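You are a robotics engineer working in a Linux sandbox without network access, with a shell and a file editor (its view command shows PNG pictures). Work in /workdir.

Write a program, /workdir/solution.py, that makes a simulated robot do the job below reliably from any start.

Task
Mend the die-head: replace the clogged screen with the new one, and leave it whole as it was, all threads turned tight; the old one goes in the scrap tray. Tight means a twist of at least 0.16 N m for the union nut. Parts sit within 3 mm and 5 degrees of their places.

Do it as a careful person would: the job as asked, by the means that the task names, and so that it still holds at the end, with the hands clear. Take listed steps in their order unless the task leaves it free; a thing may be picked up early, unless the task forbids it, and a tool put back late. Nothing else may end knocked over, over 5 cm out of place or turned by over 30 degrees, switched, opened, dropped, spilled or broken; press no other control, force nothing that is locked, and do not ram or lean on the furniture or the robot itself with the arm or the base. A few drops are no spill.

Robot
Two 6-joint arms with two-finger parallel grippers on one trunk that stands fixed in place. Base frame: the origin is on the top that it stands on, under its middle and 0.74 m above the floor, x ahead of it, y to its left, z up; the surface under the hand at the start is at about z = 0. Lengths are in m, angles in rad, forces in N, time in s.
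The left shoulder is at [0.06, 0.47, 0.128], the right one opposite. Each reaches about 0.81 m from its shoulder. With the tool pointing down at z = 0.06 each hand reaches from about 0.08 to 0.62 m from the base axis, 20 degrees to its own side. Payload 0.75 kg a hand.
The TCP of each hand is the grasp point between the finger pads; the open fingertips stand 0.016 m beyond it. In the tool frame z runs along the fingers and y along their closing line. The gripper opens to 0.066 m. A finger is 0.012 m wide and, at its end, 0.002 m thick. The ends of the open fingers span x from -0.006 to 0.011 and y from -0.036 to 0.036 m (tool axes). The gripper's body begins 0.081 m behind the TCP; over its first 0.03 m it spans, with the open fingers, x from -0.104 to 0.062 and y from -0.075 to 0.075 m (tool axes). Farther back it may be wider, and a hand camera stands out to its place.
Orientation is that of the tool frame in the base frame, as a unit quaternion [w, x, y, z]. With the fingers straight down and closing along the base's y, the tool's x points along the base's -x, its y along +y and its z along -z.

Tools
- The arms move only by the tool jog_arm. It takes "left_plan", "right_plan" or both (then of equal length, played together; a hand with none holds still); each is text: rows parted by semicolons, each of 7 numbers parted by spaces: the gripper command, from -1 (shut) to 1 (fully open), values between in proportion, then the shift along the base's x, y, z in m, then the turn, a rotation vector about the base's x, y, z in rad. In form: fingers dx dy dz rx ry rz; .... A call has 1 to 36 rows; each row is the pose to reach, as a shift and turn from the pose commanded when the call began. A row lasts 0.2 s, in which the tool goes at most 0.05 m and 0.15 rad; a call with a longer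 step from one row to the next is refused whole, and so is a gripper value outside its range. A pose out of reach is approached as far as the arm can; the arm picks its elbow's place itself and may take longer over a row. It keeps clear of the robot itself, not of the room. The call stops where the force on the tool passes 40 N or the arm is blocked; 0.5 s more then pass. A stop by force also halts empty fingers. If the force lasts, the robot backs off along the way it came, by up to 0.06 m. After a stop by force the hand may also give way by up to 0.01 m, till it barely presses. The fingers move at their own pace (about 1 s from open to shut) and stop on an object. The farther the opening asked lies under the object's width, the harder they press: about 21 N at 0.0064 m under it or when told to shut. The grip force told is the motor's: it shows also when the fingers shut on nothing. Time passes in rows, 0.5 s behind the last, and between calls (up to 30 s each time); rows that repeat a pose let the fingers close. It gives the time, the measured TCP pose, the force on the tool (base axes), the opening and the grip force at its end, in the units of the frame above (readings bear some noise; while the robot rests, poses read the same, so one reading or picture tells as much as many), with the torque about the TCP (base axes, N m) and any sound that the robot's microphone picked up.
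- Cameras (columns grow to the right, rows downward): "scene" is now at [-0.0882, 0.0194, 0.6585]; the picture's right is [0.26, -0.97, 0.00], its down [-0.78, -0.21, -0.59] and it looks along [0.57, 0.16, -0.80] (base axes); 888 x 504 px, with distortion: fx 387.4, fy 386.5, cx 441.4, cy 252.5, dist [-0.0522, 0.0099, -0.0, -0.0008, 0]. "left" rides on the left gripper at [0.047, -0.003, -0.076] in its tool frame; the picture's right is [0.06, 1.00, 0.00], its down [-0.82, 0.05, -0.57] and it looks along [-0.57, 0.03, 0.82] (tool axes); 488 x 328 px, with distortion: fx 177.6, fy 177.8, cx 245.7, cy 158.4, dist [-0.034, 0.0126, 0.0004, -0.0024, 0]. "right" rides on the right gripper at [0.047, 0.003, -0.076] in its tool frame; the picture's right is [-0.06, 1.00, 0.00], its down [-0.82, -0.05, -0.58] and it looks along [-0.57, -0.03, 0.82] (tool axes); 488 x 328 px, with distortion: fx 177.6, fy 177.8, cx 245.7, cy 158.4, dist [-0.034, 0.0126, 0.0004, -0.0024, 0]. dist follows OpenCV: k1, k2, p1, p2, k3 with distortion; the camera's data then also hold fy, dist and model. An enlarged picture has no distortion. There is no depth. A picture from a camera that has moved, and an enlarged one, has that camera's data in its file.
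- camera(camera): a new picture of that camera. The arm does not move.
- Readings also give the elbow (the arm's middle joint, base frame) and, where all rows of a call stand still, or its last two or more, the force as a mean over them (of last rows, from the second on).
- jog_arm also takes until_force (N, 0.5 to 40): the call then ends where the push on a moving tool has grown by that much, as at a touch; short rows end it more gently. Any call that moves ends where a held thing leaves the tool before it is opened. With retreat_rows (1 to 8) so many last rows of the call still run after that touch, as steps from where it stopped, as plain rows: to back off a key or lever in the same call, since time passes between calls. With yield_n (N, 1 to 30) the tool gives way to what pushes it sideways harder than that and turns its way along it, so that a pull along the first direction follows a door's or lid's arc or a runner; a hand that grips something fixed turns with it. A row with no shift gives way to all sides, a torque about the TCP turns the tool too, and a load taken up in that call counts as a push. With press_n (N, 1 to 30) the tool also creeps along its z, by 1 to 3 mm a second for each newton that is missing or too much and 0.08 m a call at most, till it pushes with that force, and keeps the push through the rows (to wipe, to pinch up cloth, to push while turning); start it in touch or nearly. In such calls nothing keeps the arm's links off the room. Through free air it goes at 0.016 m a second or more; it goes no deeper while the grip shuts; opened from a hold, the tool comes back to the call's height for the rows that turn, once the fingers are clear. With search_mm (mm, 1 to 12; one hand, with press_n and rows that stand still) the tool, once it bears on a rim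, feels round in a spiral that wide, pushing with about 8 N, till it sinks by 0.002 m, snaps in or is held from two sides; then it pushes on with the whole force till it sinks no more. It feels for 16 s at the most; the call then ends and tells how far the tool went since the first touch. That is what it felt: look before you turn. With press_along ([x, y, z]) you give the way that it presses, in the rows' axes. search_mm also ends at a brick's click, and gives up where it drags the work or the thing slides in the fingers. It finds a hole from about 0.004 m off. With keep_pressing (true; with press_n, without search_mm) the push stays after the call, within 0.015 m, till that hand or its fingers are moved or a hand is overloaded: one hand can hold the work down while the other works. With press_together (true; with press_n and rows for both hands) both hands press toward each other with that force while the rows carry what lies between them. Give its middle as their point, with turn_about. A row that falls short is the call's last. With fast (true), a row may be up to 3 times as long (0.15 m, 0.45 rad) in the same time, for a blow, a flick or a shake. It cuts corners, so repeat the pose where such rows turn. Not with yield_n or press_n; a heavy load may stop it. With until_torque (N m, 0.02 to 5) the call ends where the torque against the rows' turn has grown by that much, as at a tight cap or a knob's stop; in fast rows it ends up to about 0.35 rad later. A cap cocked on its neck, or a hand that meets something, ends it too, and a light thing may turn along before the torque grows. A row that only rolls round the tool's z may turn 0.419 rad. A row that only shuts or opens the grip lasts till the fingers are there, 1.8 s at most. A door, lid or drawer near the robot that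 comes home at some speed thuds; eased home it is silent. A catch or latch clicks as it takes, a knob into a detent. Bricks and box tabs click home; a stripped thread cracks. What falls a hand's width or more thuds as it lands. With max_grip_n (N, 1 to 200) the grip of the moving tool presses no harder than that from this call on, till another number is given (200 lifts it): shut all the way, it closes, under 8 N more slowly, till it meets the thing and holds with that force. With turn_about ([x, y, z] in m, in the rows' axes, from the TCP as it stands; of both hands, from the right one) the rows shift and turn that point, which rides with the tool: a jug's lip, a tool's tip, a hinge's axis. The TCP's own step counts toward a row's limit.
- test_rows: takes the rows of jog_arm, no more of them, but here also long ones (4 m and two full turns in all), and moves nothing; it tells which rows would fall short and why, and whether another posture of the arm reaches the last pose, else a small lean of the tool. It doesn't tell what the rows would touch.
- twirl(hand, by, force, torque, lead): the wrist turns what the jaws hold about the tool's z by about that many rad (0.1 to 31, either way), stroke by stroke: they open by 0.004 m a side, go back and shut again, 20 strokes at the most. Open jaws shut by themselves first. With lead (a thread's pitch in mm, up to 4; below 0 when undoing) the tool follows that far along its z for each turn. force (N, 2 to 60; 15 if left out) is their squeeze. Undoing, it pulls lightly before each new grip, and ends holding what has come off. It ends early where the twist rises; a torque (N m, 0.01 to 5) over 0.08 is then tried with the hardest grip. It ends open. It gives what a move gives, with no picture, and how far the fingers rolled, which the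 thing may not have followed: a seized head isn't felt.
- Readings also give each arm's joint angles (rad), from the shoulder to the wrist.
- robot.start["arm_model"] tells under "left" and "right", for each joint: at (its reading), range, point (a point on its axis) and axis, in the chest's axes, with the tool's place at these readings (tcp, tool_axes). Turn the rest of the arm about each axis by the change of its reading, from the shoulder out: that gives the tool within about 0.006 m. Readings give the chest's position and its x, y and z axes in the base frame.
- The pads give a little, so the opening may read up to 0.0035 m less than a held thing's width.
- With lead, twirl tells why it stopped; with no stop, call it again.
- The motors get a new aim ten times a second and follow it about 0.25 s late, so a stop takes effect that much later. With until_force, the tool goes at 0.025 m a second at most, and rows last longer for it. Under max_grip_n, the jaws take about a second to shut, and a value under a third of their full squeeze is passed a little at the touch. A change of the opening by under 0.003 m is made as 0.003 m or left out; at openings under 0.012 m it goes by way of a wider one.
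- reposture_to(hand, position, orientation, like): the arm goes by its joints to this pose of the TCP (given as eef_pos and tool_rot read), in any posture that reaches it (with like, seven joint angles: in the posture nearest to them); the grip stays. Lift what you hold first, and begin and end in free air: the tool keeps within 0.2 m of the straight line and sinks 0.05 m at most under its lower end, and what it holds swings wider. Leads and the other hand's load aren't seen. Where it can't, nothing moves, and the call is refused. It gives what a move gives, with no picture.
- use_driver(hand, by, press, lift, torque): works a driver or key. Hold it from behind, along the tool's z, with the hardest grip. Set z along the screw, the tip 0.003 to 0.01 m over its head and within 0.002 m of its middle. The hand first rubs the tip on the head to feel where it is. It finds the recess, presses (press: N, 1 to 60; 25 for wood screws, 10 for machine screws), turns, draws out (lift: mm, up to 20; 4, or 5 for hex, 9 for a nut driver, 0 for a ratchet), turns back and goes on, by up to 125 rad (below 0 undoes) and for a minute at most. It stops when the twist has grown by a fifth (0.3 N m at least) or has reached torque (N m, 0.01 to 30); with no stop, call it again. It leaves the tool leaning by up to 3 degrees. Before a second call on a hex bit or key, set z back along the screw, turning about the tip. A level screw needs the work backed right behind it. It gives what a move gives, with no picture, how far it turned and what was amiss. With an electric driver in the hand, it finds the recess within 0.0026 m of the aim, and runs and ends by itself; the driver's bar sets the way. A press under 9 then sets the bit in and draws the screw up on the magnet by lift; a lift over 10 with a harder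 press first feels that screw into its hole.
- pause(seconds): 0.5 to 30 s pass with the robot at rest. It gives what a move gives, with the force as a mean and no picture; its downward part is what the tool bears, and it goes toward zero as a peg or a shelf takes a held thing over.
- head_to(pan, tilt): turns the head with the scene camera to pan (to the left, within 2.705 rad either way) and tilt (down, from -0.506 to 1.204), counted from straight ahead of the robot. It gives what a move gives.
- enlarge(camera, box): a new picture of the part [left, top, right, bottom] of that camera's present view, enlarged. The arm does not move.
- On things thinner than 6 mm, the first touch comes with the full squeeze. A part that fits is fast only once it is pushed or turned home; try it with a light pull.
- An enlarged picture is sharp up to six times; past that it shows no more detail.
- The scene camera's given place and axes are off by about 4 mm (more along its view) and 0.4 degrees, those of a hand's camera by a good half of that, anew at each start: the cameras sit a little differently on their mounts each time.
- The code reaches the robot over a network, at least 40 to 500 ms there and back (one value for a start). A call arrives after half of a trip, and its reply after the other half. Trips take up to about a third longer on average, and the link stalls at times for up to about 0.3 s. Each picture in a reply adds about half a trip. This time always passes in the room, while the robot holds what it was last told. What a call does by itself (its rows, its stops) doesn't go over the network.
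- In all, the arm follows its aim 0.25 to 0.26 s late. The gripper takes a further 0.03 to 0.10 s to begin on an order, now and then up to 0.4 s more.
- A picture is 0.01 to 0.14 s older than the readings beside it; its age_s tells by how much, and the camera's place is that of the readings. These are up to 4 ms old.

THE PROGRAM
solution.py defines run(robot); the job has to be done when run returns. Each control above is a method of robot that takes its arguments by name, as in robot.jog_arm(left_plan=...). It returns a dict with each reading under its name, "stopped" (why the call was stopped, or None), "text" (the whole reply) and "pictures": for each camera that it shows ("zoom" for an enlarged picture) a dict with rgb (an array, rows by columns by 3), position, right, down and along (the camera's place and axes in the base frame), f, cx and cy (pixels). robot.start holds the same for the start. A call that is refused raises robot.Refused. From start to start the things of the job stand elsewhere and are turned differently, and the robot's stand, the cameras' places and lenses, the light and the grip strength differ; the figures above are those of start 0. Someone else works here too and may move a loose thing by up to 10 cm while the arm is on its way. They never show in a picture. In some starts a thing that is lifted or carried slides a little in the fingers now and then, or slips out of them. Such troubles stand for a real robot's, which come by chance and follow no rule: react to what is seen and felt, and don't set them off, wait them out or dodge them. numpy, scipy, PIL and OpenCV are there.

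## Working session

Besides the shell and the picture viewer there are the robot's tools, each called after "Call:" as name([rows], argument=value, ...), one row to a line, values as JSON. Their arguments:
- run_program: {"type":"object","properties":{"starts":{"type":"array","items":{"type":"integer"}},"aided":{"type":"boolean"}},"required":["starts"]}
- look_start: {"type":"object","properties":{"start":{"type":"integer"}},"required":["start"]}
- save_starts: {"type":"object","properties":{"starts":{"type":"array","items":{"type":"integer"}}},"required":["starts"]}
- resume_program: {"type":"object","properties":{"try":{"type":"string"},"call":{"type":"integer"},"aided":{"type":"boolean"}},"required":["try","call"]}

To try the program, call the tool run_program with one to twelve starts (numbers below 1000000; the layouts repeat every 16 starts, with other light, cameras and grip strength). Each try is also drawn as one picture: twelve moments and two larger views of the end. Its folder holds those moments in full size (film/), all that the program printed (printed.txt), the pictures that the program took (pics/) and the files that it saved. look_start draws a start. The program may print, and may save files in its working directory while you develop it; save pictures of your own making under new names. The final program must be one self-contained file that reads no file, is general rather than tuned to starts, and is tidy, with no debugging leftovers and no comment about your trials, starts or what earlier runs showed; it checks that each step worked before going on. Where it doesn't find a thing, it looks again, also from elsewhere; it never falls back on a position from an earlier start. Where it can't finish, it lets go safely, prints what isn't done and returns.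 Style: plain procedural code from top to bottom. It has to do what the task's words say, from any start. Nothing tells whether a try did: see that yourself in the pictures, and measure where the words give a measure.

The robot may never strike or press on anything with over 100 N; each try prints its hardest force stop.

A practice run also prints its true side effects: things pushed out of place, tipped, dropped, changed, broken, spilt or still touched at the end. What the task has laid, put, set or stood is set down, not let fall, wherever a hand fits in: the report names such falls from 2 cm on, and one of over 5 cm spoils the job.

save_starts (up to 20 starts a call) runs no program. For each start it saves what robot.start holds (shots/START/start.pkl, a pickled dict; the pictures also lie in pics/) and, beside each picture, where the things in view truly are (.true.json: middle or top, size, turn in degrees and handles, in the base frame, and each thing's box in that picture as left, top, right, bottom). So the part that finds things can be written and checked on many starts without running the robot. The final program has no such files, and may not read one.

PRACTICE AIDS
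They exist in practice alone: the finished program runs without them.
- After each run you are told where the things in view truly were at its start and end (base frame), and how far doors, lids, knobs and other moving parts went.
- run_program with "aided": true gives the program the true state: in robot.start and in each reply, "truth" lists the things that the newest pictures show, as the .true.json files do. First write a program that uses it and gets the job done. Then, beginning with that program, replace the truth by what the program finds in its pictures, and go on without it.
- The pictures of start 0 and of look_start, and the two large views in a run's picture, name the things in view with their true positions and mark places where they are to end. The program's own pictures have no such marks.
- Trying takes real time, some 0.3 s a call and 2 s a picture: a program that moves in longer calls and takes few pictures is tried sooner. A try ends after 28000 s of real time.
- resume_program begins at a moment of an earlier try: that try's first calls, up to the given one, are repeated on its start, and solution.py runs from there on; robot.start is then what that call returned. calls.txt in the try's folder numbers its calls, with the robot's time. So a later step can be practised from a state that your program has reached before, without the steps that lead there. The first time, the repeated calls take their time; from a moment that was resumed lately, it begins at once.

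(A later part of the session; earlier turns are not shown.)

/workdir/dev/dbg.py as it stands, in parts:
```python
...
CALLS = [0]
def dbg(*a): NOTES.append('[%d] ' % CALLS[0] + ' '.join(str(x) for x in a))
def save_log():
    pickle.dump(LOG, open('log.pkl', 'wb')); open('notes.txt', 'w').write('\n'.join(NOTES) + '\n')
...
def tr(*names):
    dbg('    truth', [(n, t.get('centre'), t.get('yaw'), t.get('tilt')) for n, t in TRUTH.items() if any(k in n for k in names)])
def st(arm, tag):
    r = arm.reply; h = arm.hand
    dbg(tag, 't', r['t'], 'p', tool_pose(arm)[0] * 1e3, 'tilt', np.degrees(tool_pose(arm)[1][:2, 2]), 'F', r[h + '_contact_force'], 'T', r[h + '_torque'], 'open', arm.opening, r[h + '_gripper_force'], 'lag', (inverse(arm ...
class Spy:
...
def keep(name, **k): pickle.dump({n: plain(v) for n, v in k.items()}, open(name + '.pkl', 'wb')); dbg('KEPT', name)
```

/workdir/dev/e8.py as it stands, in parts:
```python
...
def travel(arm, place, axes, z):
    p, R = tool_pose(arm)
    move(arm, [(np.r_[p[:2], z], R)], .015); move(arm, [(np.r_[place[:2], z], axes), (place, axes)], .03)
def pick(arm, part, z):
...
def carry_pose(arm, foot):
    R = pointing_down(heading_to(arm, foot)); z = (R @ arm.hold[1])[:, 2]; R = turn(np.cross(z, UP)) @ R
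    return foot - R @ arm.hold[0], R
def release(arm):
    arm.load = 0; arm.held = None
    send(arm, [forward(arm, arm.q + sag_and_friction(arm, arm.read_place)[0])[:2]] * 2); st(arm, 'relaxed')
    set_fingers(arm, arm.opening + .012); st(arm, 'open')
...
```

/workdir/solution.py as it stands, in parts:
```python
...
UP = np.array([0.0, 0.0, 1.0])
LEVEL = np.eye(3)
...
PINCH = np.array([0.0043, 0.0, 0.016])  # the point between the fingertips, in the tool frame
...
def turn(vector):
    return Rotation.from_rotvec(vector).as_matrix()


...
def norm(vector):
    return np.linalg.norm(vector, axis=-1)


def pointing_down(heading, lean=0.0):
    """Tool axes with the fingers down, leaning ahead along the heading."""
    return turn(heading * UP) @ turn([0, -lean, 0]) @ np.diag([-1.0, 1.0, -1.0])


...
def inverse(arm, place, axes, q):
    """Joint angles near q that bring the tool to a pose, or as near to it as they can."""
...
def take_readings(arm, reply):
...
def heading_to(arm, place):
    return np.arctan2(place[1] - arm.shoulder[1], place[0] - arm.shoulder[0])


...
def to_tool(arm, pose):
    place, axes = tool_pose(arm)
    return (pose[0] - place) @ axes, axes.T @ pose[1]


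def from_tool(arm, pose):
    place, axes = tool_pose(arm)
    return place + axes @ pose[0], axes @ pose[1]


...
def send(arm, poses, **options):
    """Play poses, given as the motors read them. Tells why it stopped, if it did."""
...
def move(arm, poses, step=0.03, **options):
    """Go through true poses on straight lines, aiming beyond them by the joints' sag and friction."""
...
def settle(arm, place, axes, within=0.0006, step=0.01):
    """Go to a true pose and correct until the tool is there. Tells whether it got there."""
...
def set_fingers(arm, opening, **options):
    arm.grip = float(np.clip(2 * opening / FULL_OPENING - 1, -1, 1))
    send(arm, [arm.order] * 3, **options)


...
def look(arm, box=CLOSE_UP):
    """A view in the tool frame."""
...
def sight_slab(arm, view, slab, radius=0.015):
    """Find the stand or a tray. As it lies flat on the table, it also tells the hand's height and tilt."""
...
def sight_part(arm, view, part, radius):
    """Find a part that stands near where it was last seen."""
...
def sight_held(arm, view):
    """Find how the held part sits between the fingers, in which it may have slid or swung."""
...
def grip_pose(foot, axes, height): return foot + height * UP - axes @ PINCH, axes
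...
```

```bash
cd /workdir && cat runs/013_start2/notes.txt | cut -c1-200; tail -3 runs/013_start2/calls.txt | cut -c1-150
```

```text
[186] fingers left [-0.6  2.   0.6] 0.94
[187]   slab [437.8 253.5   0. ] rise -0.5 [ 3.8 -1.9  0. ] 0.95
[188]   slab [438.1 253.6   0. ] rise -0.4 [ 3.9 -2.1  0. ] 0.96
[191]   part clogged [396.6 561.4   0.2] 0.75
[192]    settle [-0.2 -2.  -0.4]
[193]   part clogged [396.2 562.3  -0.6] 0.75
[193] pick err [-0.6 -1.1 -1.3]
[194]    settle [ 0.5  1.  -0.5]
[195]    settle [ 1.4 -0.2  1.4]
[196]    settle [-0.5 -0.1 -0.1]
[197]   part clogged [395.9 562.4  -1.2] 0.84
[197] pick err [-0.8  0.  -0.7]
[197] expected [ 5.   0.2 22.7]
[198] shut t 303.1 p [401.6 564.1  22.1] tilt [0.1 0.1] F [-1.0, -1.1, -0.4] T [0.04, -0.08, 0.1] open 0.0366 25.7 lag [ -5.  -23.6 -13.1   4.4  -2.7  -4.1] None []
[199] up t 305.1 p [401.3 563.8  51.5] tilt [0.3 0. ] F [-0.7, -0.5, -7.0] T [0.0, -0.12, -0.07] open 0.0366 25.8 lag [ -4.1 -23.7 -21.8  -5.3   6.3   4.8] None []
[200]   held [ 6.4  0.1 23.3] [ 0.3 -0.5] 0.83
[200]     truth [('clogged screen', [0.394, 0.566, 0.04], 95.0, 0)]
[203]   held [ 6.4  0.1 23.2] [ 0.3 -0.6] 0.8
[203]   slab [438.8 252.9   0. ] rise -2.1 [ 3.8 -2.   0. ] 0.99
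[203] ins err [-0.8  0.1 30.1] [0. 0.]
[203]     truth [('die head stand', [0.439, 0.249, 0.02], 49.0, 0), ('clogged screen', [0.438, 0.25, 0.075], 50.0, 1)]
[204]    settle [0.3 0.4 0.4]
[205]   held [ 6.4  0.2 23.2] [ 0.3 -0.6] 0.8
[205]   slab [438. 253.   0.] rise -1.4 [ 3.8 -1.9  0. ] 0.98
[205] ins err [ 0.3 -0.5 20.3] [ 0.1 -0.1]
[205]     truth [('die head stand', [0.439, 0.249, 0.02], 49.0, 0), ('clogged screen', [0.439, 0.249, 0.065], 50.0, 1)]
[206]    settle [ 0.8 -0.4  0.3]
[207]    settle [-0.3  0.5  1.7]
[208]    settle [ 0.2 -0.1 -0.4]
[209]   held [ 6.4  0.2 23.2] [ 0.2 -0.5] 0.79
[209]   slab [438.  253.3   0. ] rise -0.7 [ 3.8 -1.8 -0. ] 0.99
[209] ins err [-0.3 -0.2 10. ] [ 0.2 -0. ]
[209]     truth [('die head stand', [0.439, 0.249, 0.02], 49.0, 0), ('clogged screen', [0.438, 0.249, 0.055], 50.0, 1)]
[210] in t 321.4 p [443.9 249.4  57.6] tilt [-0.4 -0.5] F [0.8, -0.7, 6.8] T [0.16, 0.04, 0.1] open 0.0366 25.8 lag [ 1.7 -5.1  2.4 -2.3 -8.8 -1.1] None []
[211]   held [ 6.4  0.2 23.1] [ 0.2 -0.5] 0.81
[211]   slab [438.1 253.1   0. ] rise -1.3 [ 3.7 -1.7 -0. ] 0.98
[211] ins err [ 0.1 -0.6 -0.2] [0.2 0.1]
[211]     truth [('die head stand', [0.439, 0.249, 0.02], 49.0, 0), ('clogged screen', [0.439, 0.249, 0.045], 49.0, 0)]
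[212] relaxed t 323.6 p [443.9 249.4  56.9] tilt [-0.6 -0.5] F [4.1, -2.7, 0.0] T [0.09, 0.09, -0.02] open 0.0366 25.8 lag [ -0.  -18.5 -10.    0.    1.3   2. ] None []
[213] open t 325.4 p [444.2 249.3  56.9] tilt [-0.5 -0.6] F [3.6, -1.5, 0.5] T [0.11, 0.1, 0.02] open 0.0486 0.0 lag [  0.1 -18.3 -10.2   0.1   3.1   2. ] None []
[216]     truth [('die head stand', [0.439, 0.249, 0.02], 49.0, 0), ('clogged screen', [0.439, 0.249, 0.045], 49.0, 0)]
[219]   part plate [345.8 482.1  -1.3] 0.71
[220]    settle [ 0.  -0.2  0.1]
[221]   part plate [346.  483.8  -0.9] 0.81
[221] pick err [0.2 1.4 0.5]
[222]    settle [0.1 1.4 0.1]
[223]    settle [ 0.2 -1.1  1. ]
[224]    settle [ 0.2 -0.6  0.3]
[225]   part plate [345.8 484.1  -1.8] 0.84
[225] pick err [-0.  -0.3 -0.6]
[225] expected [ 4.2 -0.3 22.6]
[226] shut t 344.8 p [350.7 484.4  21.1] tilt [-0.1  0. ] F [1.6, 1.8, -0.4] T [-0.01, 0.05, -0.05] open 0.0366 25.9 lag [  5.  -19.9 -15.3  -1.    1.2   2.2] None []
[227] up t 346.9 p [350.4 484.2  49.8] tilt [-0.2 -0.1] F [-1.2, 1.0, -6.7] T [-0.05, -0.14, -0.07] open 0.0366 25.5 lag [  5.2 -23.1 -19.   -3.5   3.7   2.8] None []
[228]   held [ 4.5  0.2 23. ] [ 0.3 -0.7] 0.84
[228]     truth [('breaker plate', [0.347, 0.487, 0.04], 81.0, 0)]
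[231]   held [ 4.6  0.2 22.9] [ 0.1 -0.7] 0.84
[231]   slab [437.8 253.5   0. ] rise -1.0 [ 3.9 -1.9 -0. ] 0.96
[231] ins err [-4.2  1.7 28.7] [ 0.4 -0.4]
[231]     truth [('die head stand', [0.439, 0.249, 0.02], 49.0, 0), ('breaker plate', [0.435, 0.251, 0.09], 50.0, 1)]
[232]    settle [1.6 0.3 1.6]
[233]    settle [-0.3 -1.1 -0.1]
[234]    settle [ 0.2 -0.7 -0.6]
[235]    settle [-0.2  0.  -0.3]
[236]   held [ 4.6  0.1 23. ] [ 0.2 -0.5] 0.85
[236]   slab [438.1 253.    0. ] rise -1.0 [ 4.  -1.9 -0. ] 0.97
[236] ins err [ 0.   0.3 20.2] [-0.1  0.4]
[236]     truth [('die head stand', [0.439, 0.249, 0.02], 49.0, 0), ('breaker plate', [0.439, 0.25, 0.081], 49.0, 0)]
[237]    settle [ 0.7 -0.8  1.8]
[238]    settle [ 1.9 -1.5  3.9]
[239]    settle [ 0.1  1.2 -0.8]
[240]    settle [ 0.   1.2 -0.3]
[241]    settle [ 0.2 -0.4 -0.5]
[242]   held [ 4.6  0.1 22.8] [ 0.3 -0.4] 0.83
[242]   slab [438.2 252.2  -0. ] rise -0.9 [ 3.8 -1.8 -0. ] 0.98
[242] ins err [-0.5  1.3  9.9] [0.2 0.1]
[242]     truth [('die head stand', [0.439, 0.249, 0.02], 49.0, 0), ('breaker plate', [0.438, 0.251, 0.071], 49.0, 1)]
[243]    settle [-0.4 -2.3  0.9]
[244]    settle [-1.1  0.2  0.2]
[245]    settle [-0.6  1.3 -1.7]
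[246]    settle [ 1.5 -1.6  1.2]
[247]    settle [ 1.  -1.6  1.3]
[248]    settle [-0.8  0.1 -0.6]
[249]    settle [-1.6  0.  -1.1]
[250]    settle [0.3 0.1 0.3]
[251]   held [ 4.6  0.2 22.9] [ 0.3 -0.6] 0.81
[251]   slab [438.5 253.5   0. ] rise -0.8 [ 3.9 -1.9 -0. ] 0.98
[251] ins err [-0.4 -1.3  8.6] [-0.3 -0.2]
[251]     truth [('die head stand', [0.439, 0.249, 0.02], 49.0, 0), ('breaker plate', [0.438, 0.248, 0.069], 49.0, 0)]
[252]    settle [-0.4 -0.1 -1.5]
[253]    settle [-0.5 -1.1 -0.1]
[254]    settle [-0.4 -0.7  0.4]
[255]    settle [0.7 0.3 1.3]
[256]    settle [ 1.3  0.1 -0.3]
[257]    settle [-0.6 -1.1 -0.8]
[258]    settle [-0.4 -0.1  0.1]
[259]   held [ 4.6  0.1 22.8] [ 0.2 -0.5] 0.84
[259]   slab [438.1 253.    0. ] rise -0.9 [ 3.9 -1.9 -0. ] 0.95
[259] ins err [0.8 0.6 8.9] [-0.1 -0. ]
[259]     truth [('die head stand', [0.439, 0.249, 0.02], 49.0, 0), ('breaker plate', [0.44, 0.25, 0.07], 50.0, 0)]
[260]    settle [-0.9  0.1  0.4]
[261]    settle [ 0.2 -0.5  0.7]
[262]   held [ 4.6  0.2 22.9] [ 0.3 -0.5] 0.84
[262]   slab [438.3 253.7   0. ] rise 0.0 [ 4. -2.  0.] 0.98
[262] ins err [-0.4 -0.1  9.1] [-0.1 -0.1]
[262]     truth [('die head stand', [0.439, 0.249, 0.02], 49.0, 0), ('breaker plate', [0.438, 0.249, 0.07], 49.0, 0)]
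[263] in t 392.5 p [442.4 250.2  73.6] tilt [-0.1 -0.3] F [2.0, -3.3, 9.7] T [0.27, 0.04, -0.02] open 0.0366 26.2 lag [-8.2 -2.6  0.1  5.6 -4.6 -5.4] None []
[264]   held [ 4.5  0.1 22.8] [ 0.5 -0.5] 0.86
[264]   slab [438.1 253.5   0. ] rise -0.9 [ 3.8 -1.9 -0. ] 0.98
[264] ins err [ 0.3 -1.  -0.1] [-0.3  0.3]
[264]     truth [('die head stand', [0.439, 0.249, 0.02], 49.0, 0), ('breaker plate', [0.439, 0.249, 0.061], 49.0, 0)]
[265] relaxed t 394.7 p [442.5 250.4  72.7] tilt [-0.4 -0.4] F [2.7, -2.3, -0.2] T [0.03, 0.07, 0.08] open 0.0366 26.3 lag [  0.4 -18.7  -9.2   0.2  -0.   -0. ] None []
[266] open t 396.5 p [443.3 249.7  72.6] tilt [-0.1 -0.6] F [5.4, -3.1, 0.8] T [0.06, 0.11, 0.03] open 0.0486 0.2 lag [ -0.1 -18.1 -10.4  -0.    6.8  -0. ] None []
[269]     truth [('die head stand', [0.439, 0.249, 0.02], 49.0, 0), ('breaker plate', [0.439, 0.249, 0.061], 49.0, 0)]
[272]   part strand die [365.1 401.3  -0.7] 0.83
[273]    settle [-0.3  0.3 -0.3]
[274]   part strand die [364.9 401.9  -0.7] 0.83
[274] pick err [-0.5  0.9 -0.4]
[275]    settle [-1.4  0.4 -1.1]
[276]    settle [-0.1  1.2  0.8]
[277]    settle [ 0.6 -0.3  1.4]
[278]   part strand die [365.2 402.3  -1.1] 0.87
[278] pick err [0.9 0.1 1. ]
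[278] expected [ 3.3  0.3 32. ]
[279] shut t 415.7 p [367.9 402.2  30.4] tilt [-0.3  0.1] F [4.3, -2.2, 0.2] T [0.01, -0.08, -0.01] open 0.0189 26.1 lag [ -4.4 -23.7   3.7  -0.5  -3.4  -1.2] None []
[280] up t 417.7 p [367.8 402.7  59.3] tilt [-0.4  0.2] F [-0.8, -0.9, -7.1] T [-0.09, -0.1, -0.07] open 0.0189 25.8 lag [ -3.8 -25.5 -19.4  -0.5   4.2   5.5] None []
[281]   held [ 3.1  0.3 31.6] [ 0.3 -0.5] 0.84
[281]     truth [('strand die', [0.366, 0.404, 0.047], 63.0, 0)]
[284]   held [ 3.1  0.3 31.5] [ 0.3 -0.6] 0.84
[284]   slab [437.6 253.    0. ] rise -0.9 [ 3.8 -1.7 -0. ] 0.99
[284] ins err [-4.3  1.8 26.5] [ 0.9 -0.6]
[284]     truth [('die head stand', [0.439, 0.249, 0.02], 49.0, 0), ('strand die', [0.435, 0.251, 0.11], 47.0, 1)]
[285]    settle [-0.6  1.  -2. ]
[286]    settle [ 0.7 -0.3  1.9]
[287]    settle [-1.6 -0.3 -0.8]
[288]    settle [-2.4  0.2 -2.4]
[289]    settle [ 1.  -0.5  0.3]
[290]    settle [ 0.1 -0.7  1.8]
[291]    settle [-0.  -0.6  0.2]
[292]    settle [-1.   0.6 -0.9]
[293]   held [ 3.1  0.2 31.5] [ 0.4 -0.5] 0.84
[293]   slab [437.8 253.2   0. ] rise -0.6 [ 3.9 -1.7 -0. ] 0.97
[293] ins err [ 1.  -1.  21.1] [-0.3  0.4]
[293]     truth [('die head stand', [0.439, 0.249, 0.02], 49.0, 0), ('strand die', [0.439, 0.249, 0.105], 47.0, 1)]
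[294]    settle [-0.4 -0.1 -1.2]
[295]   held [ 3.1  0.3 31.5] [ 0.3 -0.6] 0.83
[295]   slab [437.9 253.1   0. ] rise -1.4 [ 3.9 -1.7 -0. ] 0.97
[295] ins err [0.4 0.3 9.3] [-0.2 -0.1]
[295]     truth [('die head stand', [0.439, 0.249, 0.02], 49.0, 0), ('strand die', [0.439, 0.25, 0.093], 46.0, 0)]
[296] in t 439.0 p [441.3 251.4  96.6] tilt [-0.3 -0.4] F [4.1, -3.3, 10.6] T [0.21, 0.15, 0.08] open 0.0189 25.7 lag [ 1.2 -3.9 -0.8  4.1 -2.4 -6.7] None []
[297]   held [ 3.2  0.3 31.5] [-0.  -0.6] 0.83
[297]   slab [437.9 253.2  -0. ] rise -1.0 [ 4.  -1.7 -0. ] 0.98
[297] ins err [ 0.7 -0.1 -0.5] [-0.  -0.2]
[297]     truth [('die head stand', [0.439, 0.249, 0.02], 49.0, 0), ('strand die', [0.439, 0.25, 0.083], 46.0, 0)]
[298] relaxed t 441.3 p [441.  251.3  97.1] tilt [-0.4 -0.4] F [-3.8, 1.5, -2.0] T [0.02, -0.16, 0.12] open 0.0189 25.7 lag [  0.3 -18.7  -8.8  -1.8  -1.7   3. ] None []
[299] open t 443.1 p [441.4 250.9  97.2] tilt [-0.3 -0.5] F [0.8, -1.0, -0.7] T [0.07, 0.12, 0.05] open 0.0309 0.0 lag [  0.7 -18.7  -8.5  -3.6   0.5   3. ] None []
[302]     truth [('die head stand', [0.439, 0.249, 0.02], 49.0, 0), ('strand die', [0.439, 0.25, 0.083], 46.0, 0)]
[302] KEPT stack
300 445.2 s jog_arm
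301 447.3 s jog_arm
302 447.9 s enlarge
```

```bash
cd /workdir
sed -n '1,/^def run/p' dev/e8.py | head -n -1 > dev/e8lib.py && cat >> dev/e8lib.py <<'E'
def restore(robot, fn):
    S = pickle.load(open(fn, 'rb')); arm = S['arm']; arm.robot = robot; take_readings(arm, robot.pause(seconds=.5)); S['stand'].outline = stand_outline
    return S
def roll(arm, by, rise=0, step=.3, **o):
    n = int(np.ceil(abs(by) / step)); p, R = arm.order; c = p + R @ PINCH
    return send(arm, [(c + rise * UP * k / n - R @ turn(UP * by * k / n) @ PINCH, R @ turn(UP * by * k / n)) for k in range(1, n + 1)], **o)
E
cat > dev/e9.py <<'E'
def run(robot):
    robot = Spy(robot); CALLS[0] = 302
    S = restore(robot, '/workdir/runs/013_start2/stack.pkl'); arm, stand, nut = S['arm'], S['stand'], S['nut']
    try:
        pick(arm, nut, .14)
        travel(arm, *carry_pose(arm, stand.place + .115 * UP), .18)
        def see():
            v = look(arm); sight_held(arm, v); sight_slab(arm, v, stand); f, A = from_tool(arm, arm.hold); e = f - stand.place
            dbg('ins err', e * 1e3, np.degrees(A[:2, 2])); tr('nut', 'stand', 'strand'); return e
        see()
        for h, tol in ((.106, .002), (.084, .001), (.05, .001)):
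            for k in range(4):
                settle(arm, *carry_pose(arm, stand.place + h * UP), .0008, .004); st(arm, 'at')
                if norm(see()[:2]) < tol: break
        move(arm, [carry_pose(arm, stand.place + .027 * UP)], .002); st(arm, 'in'); see()
        release(arm); set_fingers(arm, 1); look(arm); tr('nut')
        keep('on', arm=arm, stand=stand, nut=nut)
    finally: save_log()
E
cat src/*.py dev/dbg.py dev/e8lib.py dev/e9.py > solution.py; python3 -c "import solution"
```

```text
(no output)
```

Call:
resume_program(try="013_start2", call=302, aided=true)

```text
start 2: the program ran to its end; ended at 500 s after 35 calls; force stops 0; side effects: none; picture: runs/014_start2/film.png
truly, at the start (base frame, m): die head stand middle [0.44, 0.249, 0.02], turned 49.0 degrees; new screen middle [0.438, -0.222, 0.015], turned 7.0 degrees; strand die middle [0.44, 0.249, 0.083], turned 49.0 degrees; union nut middle [0.44, 0.249, 0.053], turned 49.0 degrees; scrap tray top [0.477, 0.007, 0.004], turned -131.0 degrees; die head leaflet middle [0.191, 0.109, 0.133], turned 93.0 degrees; scrap tray middle [0.477, 0.007, 0.006], turned -131.0 degrees; spares tray middle [0.489, -0.246, 0.006], turned 96.0 degrees
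truly, at the end (base frame, m): die head stand middle [0.439, 0.249, 0.02], turned 49.0 degrees; new screen middle [0.438, -0.222, 0.015], turned 7.0 degrees; breaker plate middle [0.439, 0.249, 0.061], turned 49.0 degrees; strand die middle [0.439, 0.249, 0.083], turned 47.0 degrees; union nut middle [0.439, 0.249, 0.061], turned 164.0 degrees; clogged screen middle [0.439, 0.249, 0.045], turned 49.0 degrees; scrap tray top [0.477, 0.007, 0.004], turned -131.0 degrees; die head leaflet middle [0.191, 0.109, 0.133], turned 93.0 degrees; scrap tray middle [0.477, 0.007, 0.006], turned -131.0 degrees; spares tray middle [0.489, -0.246, 0.006], turned 96.0 degrees
```

```bash
cd /workdir && cat runs/014_start2/notes.txt | cut -c1-200
```

```text
[306]   part nut [444.7 423.9   3.7] 0.94
[307]    settle [-0.8 -1.6 -0.7]
[308]   part nut [444.9 424.3   2.1] 0.79
[308] pick err [-0.6 -1.2 -2.2]
[309]    settle [-0.8 -1.2 -1. ]
[310]    settle [-0.2 -0.1  0.7]
[311]   part nut [444.6 424.7   0.7] 0.76
[311] pick err [-0.5  0.3 -0.7]
[311] expected [ 4.8  0.3 61.7]
[312] shut t 462.3 p [448.5 423.5  61.9] tilt [-0.2 -0.1] F [9.2, -0.4, 0.3] T [0.17, 0.07, 0.09] open 0.0546 26.1 lag [  9.7 -27.6   2.5  -0.1  -3.2   4.1] None []
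[313] up t 464.3 p [448.5 423.8  90.3] tilt [-0.3 -0.1] F [1.0, 1.3, -11.2] T [-0.1, -0.07, -0.06] open 0.0546 25.9 lag [  6.5 -38.7 -22.2  -1.    3.1   6.8] None []
[314]   held [ 4.   0.3 61.2] [ 0.6 -0.4] 0.82
[314]     truth [('union nut', [0.446, 0.425, 0.06], -174.0, 0)]
[317]   held [ 4.4  0.4 61. ] [ 0.3 -0.6] 0.83
[317]   slab [436.8 253.4   0. ] rise -1.1 [ 4.  -1.4 -0. ] 1.0
[317] ins err [ -2.2   0.2 113.1] [ 0.8 -0.5]
[317]     truth [('die head stand', [0.439, 0.249, 0.02], 49.0, 0), ('strand die', [0.439, 0.25, 0.083], 46.0, 0), ('union nut', [0.437, 0.249, 0.142], 164.0, 1)]
[318]    settle [-1.   0.5  0.1]
[319]    settle [ 1.2 -1.1  0.7]
[320]    settle [-0.9 -0.9  1. ]
[321]    settle [-0.6  0.5  1. ]
[322]    settle [-0.   0.1  0.9]
[322] at t 476.9 p [441.  251.1 166.1] tilt [-0.7 -0.4] F [12.4, -6.6, -3.0] T [-0.01, -0.08, 0.1] open 0.0546 26.2 lag [  7.7 -43.   -4.9  -0.3   2.2  -5.9] None []
[323]   held [ 4.2  0.4 61.1] [ 0.5 -0.5] 0.82
[323]   slab [436.9 253.6   0. ] rise -1.0 [ 4.  -1.4 -0. ] 1.0
[323] ins err [ -0.1  -0.5 105.1] [0.1 0.1]
[323]     truth [('die head stand', [0.439, 0.249, 0.02], 49.0, 0), ('strand die', [0.439, 0.25, 0.083], 46.0, 0), ('union nut', [0.439, 0.249, 0.135], 164.0, 0)]
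[324]    settle [0.4 1.1 0.1]
[325]    settle [0.1 0.6 2.5]
[326]    settle [ 0.  -1.6  0.8]
[327]    settle [-1.5 -1.5 -2.1]
[328]    settle [-0.5 -0.1  0.8]
[328] at t 485.1 p [441.5 251.6 144.3] tilt [-0.7 -0.4] F [0.8, -0.1, -0.8] T [0.09, 0.11, 0.14] open 0.0546 25.9 lag [  8.7 -14.8  -8.    0.5   2.3  -1.6] None []
[329]   held [ 4.1  0.3 61.2] [ 0.5 -0.4] 0.85
[329]   slab [437.6 253.4   0. ] rise -1.3 [ 3.9 -1.5 -0. ] 0.99
[329] ins err [-0.1 -0.  82.8] [-0.   0.4]
[329]     truth [('die head stand', [0.439, 0.249, 0.02], 49.0, 0), ('strand die', [0.439, 0.25, 0.083], 46.0, 0), ('union nut', [0.439, 0.25, 0.112], 164.0, 0)]
[330]    settle [-0.3 -0.1 -1.2]
[330] at t 488.8 p [441.9 251.3 112.4] tilt [-0.7 -0.3] F [1.4, -0.4, -0.8] T [0.0, 0.15, 0.09] open 0.0546 25.2 lag [  8.3 -14.2  -2.2  -5.7  -4.8  -0.4] None []
[331]   held [ 3.9  0.1 61.3] [ 0.6 -0.2] 0.81
[331]   slab [437.7 253.5   0. ] rise -1.2 [ 3.9 -1.6 -0. ] 1.0
[331] ins err [ 0.2 -0.5 51.3] [-0.   0.4]
[331]     truth [('die head stand', [0.439, 0.249, 0.02], 49.0, 0), ('strand die', [0.439, 0.25, 0.083], 46.0, 0), ('union nut', [0.44, 0.249, 0.081], 164.0, 0)]
[332] in t 493.4 p [440.9 251.2  92.9] tilt [-0.5  0. ] F [3.6, -0.9, 10.2] T [0.02, 0.4, -0.06] open 0.0546 25.6 lag [  5.2  -5.6  -0.5  -4.  -12.3   1.9] None []
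[333]   held [ 4.2  0.3 61. ] [ 0.5 -0.4] 0.77
[333]   slab [437.8 253.3   0. ] rise -1.1 [ 3.9 -1.7 -0. ] 1.0
[333] ins err [-0.8  0.2 32. ] [-0.2 -0.1]
[333]     truth [('die head stand', [0.439, 0.249, 0.02], 49.0, 0), ('strand die', [0.439, 0.249, 0.083], 47.0, 0), ('union nut', [0.439, 0.249, 0.061], 164.0, 0)]
[334] relaxed t 495.7 p [441.  251.1  93. ] tilt [-0.4 -0.1] F [1.4, -1.5, -0.3] T [0.16, 0.16, 0.04] open 0.0546 26.1 lag [ -0.1 -18.5  -9.3  -0.    0.8  -0. ] None []
[335] open t 497.5 p [441.2 251.   93.1] tilt [-0.3 -0.1] F [3.0, -1.9, 0.4] T [0.06, 0.1, 0.06] open 0.0657 0.0 lag [ -0.1 -18.   -9.6  -0.    2.4  -0. ] None []
[337]     truth [('union nut', [0.439, 0.249, 0.061], 164.0, 0)]
[337] KEPT on
```

```bash
cd /workdir && cat > dev/e10.py <<'E'
def run(robot):
    robot = Spy(robot); CALLS[0] = 337
    S = restore(robot, '/workdir/runs/014_start2/on.pkl'); arm, stand, nut = S['arm'], S['stand'], S['nut']
    try:
        nut.place = stand.place + .03 * UP; R0 = pointing_down(heading_to(arm, stand.place))
        def see():
            v = look(arm); sight_slab(arm, v, stand); sight_part(arm, v, nut, .005); tr('nut', 'stand'); dbg('rel', to_tool(arm, (stand.place + .07 * UP, LEVEL))[0] * 1e3)
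        settle(arm, *grip_pose(stand.place, R0, .07), .001); roll(arm, -1.6)
        for k in range(5):
            st(arm, 'back'); see(); set_fingers(arm, 0); st(arm, 'shut'); roll(arm, 3.2, -.0013); st(arm, 'turned'); set_fingers(arm, 1); see(); roll(arm, -3.2)
        keep('five', arm=arm, stand=stand, nut=nut)
        for k in range(3):
            set_fingers(arm, 0)
            for j in range(32):
                roll(arm, .1, -.00004, .03); r = arm.reply; dbg(j, 'q %.3f' % arm.q[5], 'lag %.1f' % ((inverse(arm, *arm.order, arm.q) - arm.q)[5] * 1e3), r['left_torque'], r['left_contact_force'], arm.opening)
                if abs(r['left_torque'][2]) > .2: look(arm); tr('nut', 'stand'); st(arm, 'x'); S['n'] = S.get('n', 0) + 1
                if S.get('n', 0) > 12: return
            set_fingers(arm, 1); see(); roll(arm, -3.2)
    finally: save_log()
E
cat src/*.py dev/dbg.py dev/e8lib.py dev/e10.py > solution.py; python3 -c "import solution"
```

```text
(no output)
```

Call:
resume_program(try="014_start2", call=337, aided=true)

```text
start 2: the program ran to its end; ended at 768 s after 148 calls; force stops 0; side effects: none; picture: runs/015_start2/film.png
truly, at the start (base frame, m): die head stand middle [0.44, 0.249, 0.02], turned 49.0 degrees; new screen middle [0.438, -0.222, 0.015], turned 7.0 degrees; strand die middle [0.44, 0.249, 0.083], turned 49.0 degrees; union nut middle [0.44, 0.249, 0.053], turned 49.0 degrees; scrap tray top [0.477, 0.007, 0.004], turned -131.0 degrees; die head leaflet middle [0.191, 0.109, 0.133], turned 93.0 degrees; scrap tray middle [0.477, 0.007, 0.006], turned -131.0 degrees; spares tray middle [0.489, -0.246, 0.006], turned 96.0 degrees
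truly, at the end (base frame, m): die head stand middle [0.438, 0.25, 0.02], turned 49.0 degrees; new screen middle [0.438, -0.222, 0.015], turned 7.0 degrees; breaker plate middle [0.439, 0.249, 0.061], turned 49.0 degrees; strand die middle [0.439, 0.25, 0.083], turned 47.0 degrees; union nut middle [0.438, 0.25, 0.053], turned 162.0 degrees; clogged screen middle [0.438, 0.249, 0.045], turned 49.0 degrees; scrap tray top [0.477, 0.007, 0.004], turned -131.0 degrees; die head leaflet middle [0.191, 0.109, 0.133], turned 93.0 degrees; scrap tray middle [0.477, 0.007, 0.006], turned -131.0 degrees; spares tray middle [0.489, -0.246, 0.006], turned 96.0 degrees
```

```bash
cd /workdir && cat runs/015_start2/notes.txt | cut -c1-200
```

```text
[339]    settle [-1.6 -1.2 -0.3]
[340]    settle [-0.6 -0.3  0.9]
[341] back t 506.2 p [437.2 253.7  79. ] tilt [-0.9  0.4] F [7.2, -4.4, 0.6] T [0.04, 0.07, -0.12] open 0.0657 0.2 lag [ -2.4 -24.7   1.7   0.8  -1.8  11.8] None []
[342] no slab stand 0.6488479073533734
[342]   part nut [438.  251.8  31.8] 0.66
[342]     truth [('die head stand', [0.439, 0.249, 0.02], 49.0, 0), ('union nut', [0.439, 0.249, 0.061], 164.0, 0)]
[342] rel [ 0.1 -0.9  9. ]
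[343] shut t 508.8 p [438.5 253.3  78.9] tilt [-0.5  0.2] F [10.3, -5.8, 1.4] T [0.07, 0.22, -0.17] open 0.0543 25.7 lag [ -1.9 -24.    0.4   1.    6.7   4.8] None []
[344] turned t 512.1 p [438.1 252.7  78. ] tilt [-0.5  0.6] F [14.1, -4.8, 1.6] T [0.32, 0.17, 0.05] open 0.0543 25.9 lag [ 13.2 -26.5   3.8   7.9   1.9 -11. ] None []
[346]   slab [438.2 253.5   0. ] rise -0.7 [ 3.8 -1.5 -0. ] 0.72
[346]   part nut [438.6 254.3  31. ] 0.74
[346]     truth [('die head stand', [0.439, 0.25, 0.02], 49.0, 0), ('union nut', [0.439, 0.25, 0.06], -19.0, 0)]
[346] rel [5.  1.7 8.2]
[347] back t 517.9 p [436.6 252.6  78.6] tilt [-1.   0.4] F [7.0, -3.7, 0.8] T [-0.01, 0.15, -0.08] open 0.066 0.0 lag [ -5.7 -23.7   1.9   1.8  -2.1   6.5] None []
[348]   slab [437.8 252.2  -0. ] rise -1.1 [ 3.7 -1.9  0. ] 0.69
[348]   part nut [437.5 251.6  30.7] 0.69
[348]     truth [('die head stand', [0.439, 0.25, 0.02], 49.0, 0), ('union nut', [0.439, 0.25, 0.06], -19.0, 0)]
[348] rel [-0.2 -1.3  8.2]
[349] shut t 520.5 p [438.1 252.2  78. ] tilt [-0.3 -0.1] F [6.6, -3.5, -0.3] T [0.06, -0.09, -0.08] open 0.054 26.6 lag [ -4.7 -23.5   1.1   1.2   6.6   2.5] None []
[350] turned t 523.6 p [438.6 254.   77.1] tilt [-0.2  0.5] F [7.7, -2.3, -0.2] T [0.14, -0.09, 0.09] open 0.054 25.9 lag [ 14.6 -24.7   2.6  11.8   2.6 -11.3] None []
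[352]   slab [438.4 253.5   0. ] rise -1.0 [ 3.7 -1.5 -0. ] 0.73
[352]   part nut [438.8 254.3  30. ] 0.73
[352]     truth [('die head stand', [0.439, 0.25, 0.02], 49.0, 0), ('union nut', [0.439, 0.25, 0.059], 159.0, 0)]
[352] rel [4.8 1.2 7.5]
[353] back t 529.4 p [437.3 253.1  78.1] tilt [-1.1  0.3] F [5.5, -3.3, 1.8] T [0.01, 0.11, -0.07] open 0.066 0.1 lag [ -3.5 -23.6   5.6   1.   -5.9  13.2] None []
[354]   slab [437.7 252.2   0. ] rise -0.9 [ 3.7 -1.9  0. ] 0.67
[354]   part nut [437.5 251.7  29.7] 0.66
[354]     truth [('die head stand', [0.439, 0.25, 0.02], 49.0, 0), ('union nut', [0.439, 0.25, 0.059], 163.0, 0)]
[354] rel [ 0.5 -0.9  8.2]
[355] shut t 532.3 p [438.3 252.9  78. ] tilt [-0.4 -0.1] F [7.6, -4.3, 0.9] T [0.16, 0.29, -0.15] open 0.0543 25.7 lag [ -2.8 -23.1   4.4   0.8   0.7   8.2] None []
[356] turned t 535.5 p [438.3 252.9  77.2] tilt [-0.3  0.3] F [12.1, -4.0, 2.9] T [0.34, 0.19, 0.07] open 0.0543 26.1 lag [ 13.6 -23.8   5.4   8.3  -0.5 -12.6] None []
[358]   slab [438.6 253.7   0. ] rise -1.0 [ 3.8 -1.6 -0. ] 0.73
[358]   part nut [438.8 254.5  28.9] 0.73
[358]     truth [('die head stand', [0.439, 0.25, 0.02], 49.0, 0), ('union nut', [0.439, 0.25, 0.058], -20.0, 0)]
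[358] rel [5.1 1.1 6.6]
[359] back t 541.4 p [436.1 253.5  75.8] tilt [-1.1  0.3] F [7.5, -4.2, 0.4] T [0.02, 0.09, -0.09] open 0.066 0.0 lag [ -3.9 -21.6  -1.1   0.8  -2.1  14.9] None []
[360]   slab [437.8 252.4   0. ] rise -1.0 [ 3.8 -1.9  0. ] 0.67
[360]   part nut [437.6 251.8  28.6] 0.68
[360]     truth [('die head stand', [0.439, 0.25, 0.02], 49.0, 0), ('union nut', [0.439, 0.25, 0.058], -20.0, 0)]
[360] rel [ 0.1 -2.1  5.8]
[361] shut t 544.0 p [437.9 252.   75.6] tilt [-0.3 -0.3] F [5.8, -4.8, 0.8] T [0.16, -0.07, -0.07] open 0.054 26.2 lag [ -3.5 -21.8  -1.4  -3.    9.7   3.9] None []
[362] turned t 547.2 p [438.6 253.9  74.8] tilt [-0.3  0.4] F [10.8, -2.7, 2.6] T [0.34, 0.04, 0.1] open 0.054 26.1 lag [ 15.5 -24.9   3.6   9.5   1.5  -5.9] None []
[364]   slab [438.6 253.4  -0. ] rise -1.1 [ 3.7 -1.6 -0. ] 0.73
[364]   part nut [438.9 254.1  27.9] 0.7
[364]     truth [('die head stand', [0.438, 0.25, 0.02], 49.0, 0), ('union nut', [0.438, 0.25, 0.057], 158.0, 0)]
[364] rel [4.9 1.3 3.7]
[365] back t 553.1 p [437.6 253.8  74.6] tilt [-1.   0.2] F [6.7, -4.1, 1.6] T [0.04, 0.05, -0.13] open 0.066 0.1 lag [ -1.2 -23.9   3.3  -0.3  -2.5  12.6] None []
[366]   slab [438.4 252.4   0. ] rise -1.1 [ 3.8 -1.9  0. ] 0.67
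[366]   part nut [437.9 251.8  27.7] 0.67
[366]     truth [('die head stand', [0.438, 0.25, 0.02], 49.0, 0), ('union nut', [0.438, 0.25, 0.057], 158.0, 0)]
[366] rel [ 0.8 -1.4  4.6]
[367] shut t 555.7 p [438.4 253.4  74.2] tilt [-0.4 -0.1] F [10.7, -5.9, 1.3] T [0.13, 0.35, -0.15] open 0.054 26.4 lag [ -1.3 -23.    0.5  -0.3   6.    7.6] None []
[368] turned t 558.9 p [438.2 252.8  73.4] tilt [-0.4  0.4] F [8.0, -1.8, 0.2] T [-0.2, -0.48, 0.14] open 0.054 26.5 lag [ 13.3 -27.4   7.4   8.4  -2.6 -12.2] None []
[370]   slab [438.4 253.8   0. ] rise -0.8 [ 3.8 -1.6 -0. ] 0.74
[370]   part nut [438.5 254.5  26.7] 0.66
[370]     truth [('die head stand', [0.438, 0.25, 0.02], 49.0, 0), ('union nut', [0.438, 0.25, 0.056], -24.0, 0)]
[370] rel [4.8 0.9 2.8]
[371] KEPT five
[373] 0 q 1.450 lag -10.6 [0.0, 0.02, 0.17] [3.3, -2.8, -0.8] 0.054
[374] 1 q 1.351 lag -11.4 [0.04, 0.01, 0.12] [1.2, -2.5, 0.1] 0.054
[375] 2 q 1.253 lag -13.1 [0.0, -0.01, 0.18] [2.3, -2.0, -0.5] 0.054
[376] 3 q 1.152 lag -11.7 [-0.06, -0.17, 0.19] [-2.9, 0.3, -1.0] 0.054
[377] 4 q 1.045 lag -4.2 [0.29, -0.07, 0.12] [0.3, -0.1, 1.0] 0.054
[378] 5 q 0.946 lag -4.6 [0.27, -0.06, 0.14] [0.4, -1.7, 0.1] 0.054
[379] 6 q 0.848 lag -6.0 [0.26, -0.12, 0.09] [-0.6, -2.2, 0.5] 0.054
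[380] 7 q 0.750 lag -7.3 [0.24, -0.17, 0.1] [-2.1, 0.6, -0.8] 0.054
[381] 8 q 0.649 lag -5.5 [0.18, -0.24, 0.13] [-6.4, 1.7, -0.9] 0.054
[382] 9 q 0.548 lag -3.6 [0.21, -0.2, 0.12] [-5.9, 1.2, 0.1] 0.054
[383] 10 q 0.445 lag 0.3 [0.12, -0.25, 0.15] [-6.7, 2.9, 0.0] 0.054
[384] 11 q 0.358 lag -11.8 [0.09, 0.1, 0.13] [0.0, 0.4, -0.1] 0.054
[385] 12 q 0.258 lag -10.8 [0.07, 0.04, 0.14] [-0.8, 0.5, 0.1] 0.054
[386] 13 q 0.161 lag -12.8 [-0.08, -0.08, 0.17] [-6.7, 3.9, 0.1] 0.054
[387] 14 q 0.054 lag -4.8 [0.41, -0.03, 0.13] [1.4, -0.8, -0.3] 0.054
[388] 15 q -0.040 lag -9.8 [0.41, -0.05, 0.16] [3.7, -2.6, -0.2] 0.054
[389] 16 q -0.141 lag -7.8 [0.39, -0.02, 0.14] [0.9, -0.7, 0.3] 0.054
[390] 17 q -0.239 lag -8.8 [0.12, -0.45, 0.17] [-7.2, 4.5, -0.6] 0.054
[391] 18 q -0.346 lag -0.9 [0.35, -0.2, 0.18] [2.1, -1.1, 0.2] 0.054
[392] 19 q -0.435 lag -11.0 [0.31, -0.11, 0.17] [3.6, -1.1, 0.5] 0.054
[393] 20 q -0.536 lag -9.1 [0.27, -0.2, 0.2] [4.0, -1.4, 0.7] 0.054
[394] 21 q -0.635 lag -9.3 [0.26, -0.23, 0.19] [3.9, -0.8, 1.3] 0.054
[395] 22 q -0.738 lag -5.5 [0.28, -0.39, 0.12] [1.1, 0.9, -0.5] 0.054
[396] 23 q -0.834 lag -8.8 [0.2, -0.39, 0.15] [4.4, -0.3, 0.2] 0.054
[397] 24 q -0.935 lag -7.2 [0.18, -0.43, 0.17] [4.6, -0.5, -0.1] 0.054
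[398] 25 q -1.040 lag -1.7 [0.17, -0.39, 0.1] [4.7, -1.7, 0.2] 0.054
[399] 26 q -1.138 lag -3.2 [0.13, -0.43, 0.12] [3.1, -0.7, 0.4] 0.054
[400] 27 q -1.234 lag -6.9 [0.11, -0.31, 0.15] [8.3, -3.2, -0.6] 0.054
[401] 28 q -1.335 lag -5.6 [0.22, -0.07, 0.11] [8.9, -1.9, 0.2] 0.054
[402] 29 q -1.438 lag -2.5 [0.3, 0.22, 0.08] [12.7, -4.4, -0.1] 0.054
[403] 30 q -1.534 lag -6.4 [0.16, 0.26, 0.16] [10.1, -2.6, -0.5] 0.054
[404] 31 q -1.630 lag -10.5 [0.13, 0.24, 0.14] [8.2, -2.8, -0.8] 0.054
[406]   slab [438.5 253.8   0. ] rise -0.8 [ 3.8 -1.5 -0. ] 0.76
[406]   part nut [438.8 254.5  25.8] 0.71
[406]     truth [('die head stand', [0.438, 0.25, 0.02], 49.0, 0), ('union nut', [0.438, 0.25, 0.055], 158.0, 0)]
[406] rel [4.8 1.4 1.2]
[409] 0 q 1.452 lag -12.9 [0.04, 0.01, 0.12] [6.2, -5.1, 1.1] 0.054
[410] 1 q 1.344 lag -4.7 [0.09, -0.01, 0.05] [5.7, -5.6, -0.7] 0.054
[411] 2 q 1.251 lag -11.4 [-0.19, -0.3, 0.2] [-0.1, -2.4, 0.6] 0.054
[412] 3 q 1.148 lag -8.0 [0.05, -0.1, 0.16] [2.1, -1.8, -0.3] 0.054
[413] 4 q 1.047 lag -6.5 [0.15, -0.1, 0.11] [-1.5, -0.8, 0.2] 0.054
[414] 5 q 0.953 lag -11.9 [-0.02, -0.16, 0.13] [-2.5, -0.8, 0.6] 0.054
[415] 6 q 0.850 lag -8.3 [0.25, 0.17, 0.13] [2.7, -3.3, 0.6] 0.054
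[416] 7 q 0.754 lag -11.6 [0.13, -0.03, 0.15] [-3.8, 1.8, 0.2] 0.054
[417] 8 q 0.653 lag -9.8 [0.21, 0.19, 0.15] [0.3, -1.2, -0.6] 0.054
[418] 9 q 0.553 lag -8.9 [0.15, -0.04, 0.17] [-3.4, 1.6, -0.3] 0.054
[419] 10 q 0.457 lag -12.0 [0.07, -0.06, 0.16] [-5.6, 2.1, -0.1] 0.054
[420] 11 q 0.356 lag -10.1 [0.1, -0.14, 0.19] [-5.3, 2.8, 0.5] 0.054
[421] 12 q 0.251 lag -4.1 [0.25, -0.17, 0.13] [-4.0, 2.2, 0.2] 0.054
[422] 13 q 0.155 lag -7.1 [0.31, -0.19, 0.13] [-2.2, 1.0, 0.3] 0.054
[423] 14 q 0.061 lag -12.1 [0.33, -0.18, 0.16] [-1.8, 1.6, -0.2] 0.054
[424] 15 q -0.047 lag -3.1 [0.33, -0.34, 0.1] [-8.1, 4.0, -0.6] 0.054
[425] 16 q -0.140 lag -9.1 [0.38, -0.09, 0.18] [-1.0, 0.7, -0.4] 0.054
[426] 17 q -0.241 lag -7.1 [0.42, -0.05, 0.14] [-0.8, 0.0, 0.2] 0.054
[427] 18 q -0.340 lag -7.2 [0.27, -0.38, 0.13] [-4.3, 2.0, 0.0] 0.054
[428] 19 q -0.440 lag -6.2 [0.31, -0.43, 0.15] [-8.0, 4.6, 0.1] 0.054
[429] 20 q -0.539 lag -6.4 [0.18, -0.46, 0.14] [-6.5, 4.2, -0.7] 0.054
[430] 21 q -0.637 lag -7.5 [0.22, -0.45, 0.14] [-4.7, 4.2, -0.3] 0.054
[431] 22 q -0.738 lag -5.8 [0.15, -0.52, 0.18] [-5.8, 4.8, 0.1] 0.054
[432] 23 q -0.834 lag -9.1 [0.21, -0.37, 0.15] [-1.4, 1.5, -0.7] 0.054
[433] 24 q -0.937 lag -5.5 [0.16, -0.36, 0.15] [2.6, 0.4, -0.9] 0.054
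[434] 25 q -1.035 lag -7.0 [0.17, -0.39, 0.15] [3.0, 0.1, -0.3] 0.054
[435] 26 q -1.133 lag -8.5 [0.14, -0.28, 0.14] [5.5, -1.3, -0.1] 0.054
[436] 27 q -1.234 lag -7.2 [0.17, -0.2, 0.12] [5.3, -1.0, 0.4] 0.054
[437] 28 q -1.333 lag -7.9 [0.25, -0.04, 0.12] [6.6, -0.6, -0.2] 0.054
[438] 29 q -1.429 lag -11.8 [0.25, 0.23, 0.1] [10.9, -2.9, 0.5] 0.054
[439] 30 q -1.531 lag -9.7 [0.09, -0.04, 0.1] [3.3, 0.4, -1.0] 0.054
[440] 31 q -1.635 lag -5.8 [0.21, 0.11, 0.14] [5.4, -1.4, 0.1] 0.054
[442]   slab [438.3 253.8  -0. ] rise -0.7 [ 3.8 -1.4 -0. ] 0.74
[442]   part nut [438.7 254.3  24.9] 0.69
[442]     truth [('die head stand', [0.438, 0.25, 0.02], 49.0, 0), ('union nut', [0.438, 0.25, 0.054], -23.0, 0)]
[442] rel [4.4 1.2 1.2]
[445] 0 q 1.456 lag -17.2 [0.04, 0.13, 0.17] [3.7, -2.8, 0.1] 0.0543
[446] 1 q 1.351 lag -12.0 [0.18, 0.19, 0.07] [4.3, -3.7, -0.5] 0.0543
[447] 2 q 1.255 lag -15.7 [0.12, 0.24, 0.18] [3.3, -2.6, -0.2] 0.0543
[448] 3 q 1.148 lag -8.3 [0.31, 0.2, 0.1] [5.3, -4.6, -1.5] 0.0543
[449] 4 q 1.056 lag -15.8 [0.08, 0.07, 0.18] [0.5, -0.6, -0.1] 0.0543
[450] 5 q 0.953 lag -12.2 [-0.03, -0.14, 0.19] [-3.6, 1.4, -0.4] 0.0543
[451] 6 q 0.852 lag -10.6 [0.26, 0.0, 0.11] [0.8, -2.0, -0.6] 0.0543
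[452] 7 q 0.754 lag -11.9 [0.23, -0.14, 0.11] [-1.8, 0.5, 0.4] 0.0543
[453] 8 q 0.651 lag -8.1 [0.18, -0.15, 0.16] [-2.3, 0.1, 0.0] 0.0543
[454] 9 q 0.557 lag -13.2 [0.14, -0.17, 0.17] [-4.1, 2.4, -1.1] 0.0543
[455] 10 q 0.454 lag -9.3 [0.13, -0.19, 0.14] [-6.6, 3.2, -0.3] 0.0543
[456] 11 q 0.358 lag -12.4 [0.13, -0.19, 0.15] [-3.7, 1.6, 0.0] 0.0543
[457] 12 q 0.255 lag -8.4 [0.15, -0.22, 0.15] [-5.5, 2.7, -0.2] 0.0543
[458] 13 q 0.162 lag -14.4 [0.14, 0.13, 0.13] [-0.8, -0.5, -0.8] 0.0543
[459] 14 q 0.059 lag -10.4 [0.14, 0.1, 0.13] [-0.6, 0.6, 0.6] 0.0543
[460] 15 q -0.045 lag -5.4 [0.09, -0.27, 0.16] [-6.1, 3.0, -0.1] 0.0543
[461] 16 q -0.141 lag -8.4 [0.46, 0.04, 0.13] [2.1, -0.4, 1.3] 0.0543
[462] 17 q -0.244 lag -4.4 [0.47, -0.31, 0.08] [-1.6, 1.4, -0.1] 0.0543
[463] 18 q -0.339 lag -8.5 [0.2, -0.39, 0.16] [-4.2, 2.5, -0.4] 0.0543
[464] 19 q -0.443 lag -3.5 [0.44, -0.31, 0.12] [0.5, 1.2, -0.4] 0.0543
[465] 20 q -0.539 lag -6.7 [0.45, -0.31, 0.12] [0.1, 1.2, -0.2] 0.0543
[466] 21 q -0.642 lag -2.8 [0.43, -0.35, 0.13] [0.3, 1.0, 0.5] 0.0543
[467] 22 q -0.740 lag -4.1 [0.36, -0.33, 0.13] [4.0, -0.5, -0.7] 0.0543
[468] 23 q -0.834 lag -9.4 [0.2, -0.54, 0.15] [0.2, 1.0, 0.4] 0.0543
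[469] 24 q -0.937 lag -5.8 [0.33, -0.29, 0.15] [6.0, -2.6, 2.1] 0.0543
[470] 25 q -1.035 lag -7.2 [0.27, -0.34, 0.13] [4.6, -1.2, 1.6] 0.0543
[471] 26 q -1.129 lag -12.8 [0.02, -0.4, 0.24] [3.6, 0.2, 1.2] 0.0543
[472]     truth [('die head stand', [0.438, 0.25, 0.02], 49.0, 0), ('union nut', [0.438, 0.25, 0.054], -175.0, 0)]
[472] x t 747.9 p [438.  252.8  71.4] tilt [-1.1  0.4] F [3.6, 0.2, 1.2] T [0.02, -0.4, 0.24] open 0.0543 25.6 lag [ 14.5 -19.8  -0.1   2.9  -4.1 -12.8] None []
[473] 27 q -1.230 lag -11.5 [0.24, -0.16, 0.24] [9.8, -3.4, 0.2] 0.0543
[474]     truth [('die head stand', [0.438, 0.25, 0.02], 49.0, 0), ('union nut', [0.438, 0.25, 0.054], 179.0, 0)]
[474] x t 750.4 p [438.  252.8  71.3] tilt [-1.1  0.4] F [9.8, -3.4, 0.2] T [0.24, -0.16, 0.24] open 0.0543 26.2 lag [ 14.9 -21.3   1.9   2.9  -4.9 -11.5] None []
[475] 28 q -1.325 lag -16.2 [0.04, -0.2, 0.4] [6.3, -2.5, -0.1] 0.0543
[476]     truth [('die head stand', [0.438, 0.25, 0.02], 49.0, 0), ('union nut', [0.438, 0.25, 0.053], 173.0, 0)]
[476] x t 753.0 p [437.9 252.9  71.3] tilt [-1.1  0.3] F [6.3, -2.5, -0.1] T [0.04, -0.2, 0.4] open 0.0543 25.9 lag [ 16.  -21.5   2.2   1.2  -4.1 -16.2] None []
[477] 29 q -1.421 lag -20.1 [-0.03, -0.14, 0.44] [3.7, 0.0, 0.4] 0.0543
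[478]     truth [('die head stand', [0.438, 0.25, 0.02], 49.0, 0), ('union nut', [0.438, 0.25, 0.053], 168.0, 0)]
[478] x t 755.6 p [437.9 252.9  71.3] tilt [-1.1  0.3] F [3.7, 0.0, 0.4] T [-0.03, -0.14, 0.44] open 0.0543 25.8 lag [ 16.2 -22.5   4.    1.2  -4.5 -20.1] None []
[479] 30 q -1.520 lag -21.0 [0.06, 0.07, 0.43] [6.3, -2.4, 0.5] 0.0543
[480]     truth [('die head stand', [0.438, 0.25, 0.02], 49.0, 0), ('union nut', [0.438, 0.25, 0.053], 162.0, 0)]
[480] x t 758.1 p [437.9 252.9  71.3] tilt [-1.   0.3] F [6.3, -2.4, 0.5] T [0.06, 0.07, 0.43] open 0.0543 25.7 lag [ 16.3 -23.6   5.8   1.2  -4.9 -21. ] None []
[481] 31 q -1.613 lag -28.1 [0.02, -0.21, 0.86] [9.9, -5.8, 0.6] 0.0543
[482]     truth [('die head stand', [0.438, 0.25, 0.02], 49.0, 0), ('union nut', [0.438, 0.25, 0.053], 162.0, 0)]
[482] x t 760.7 p [437.3 251.5  71.4] tilt [-1.2 -0.1] F [9.9, -5.8, 0.6] T [0.02, -0.21, 0.86] open 0.0543 25.9 lag [ 15.9 -24.7   7.6  -6.   -4.8 -28.1] None []
[484]   slab [438.1 254.1   0. ] rise -0.8 [ 3.8 -1.5 -0. ] 0.78
[484]   part nut [438.5 254.7  23.8] 0.72
[484]     truth [('die head stand', [0.438, 0.25, 0.02], 49.0, 0), ('union nut', [0.438, 0.25, 0.053], 162.0, 0)]
[484] rel [5.4 0.7 1.1]
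```

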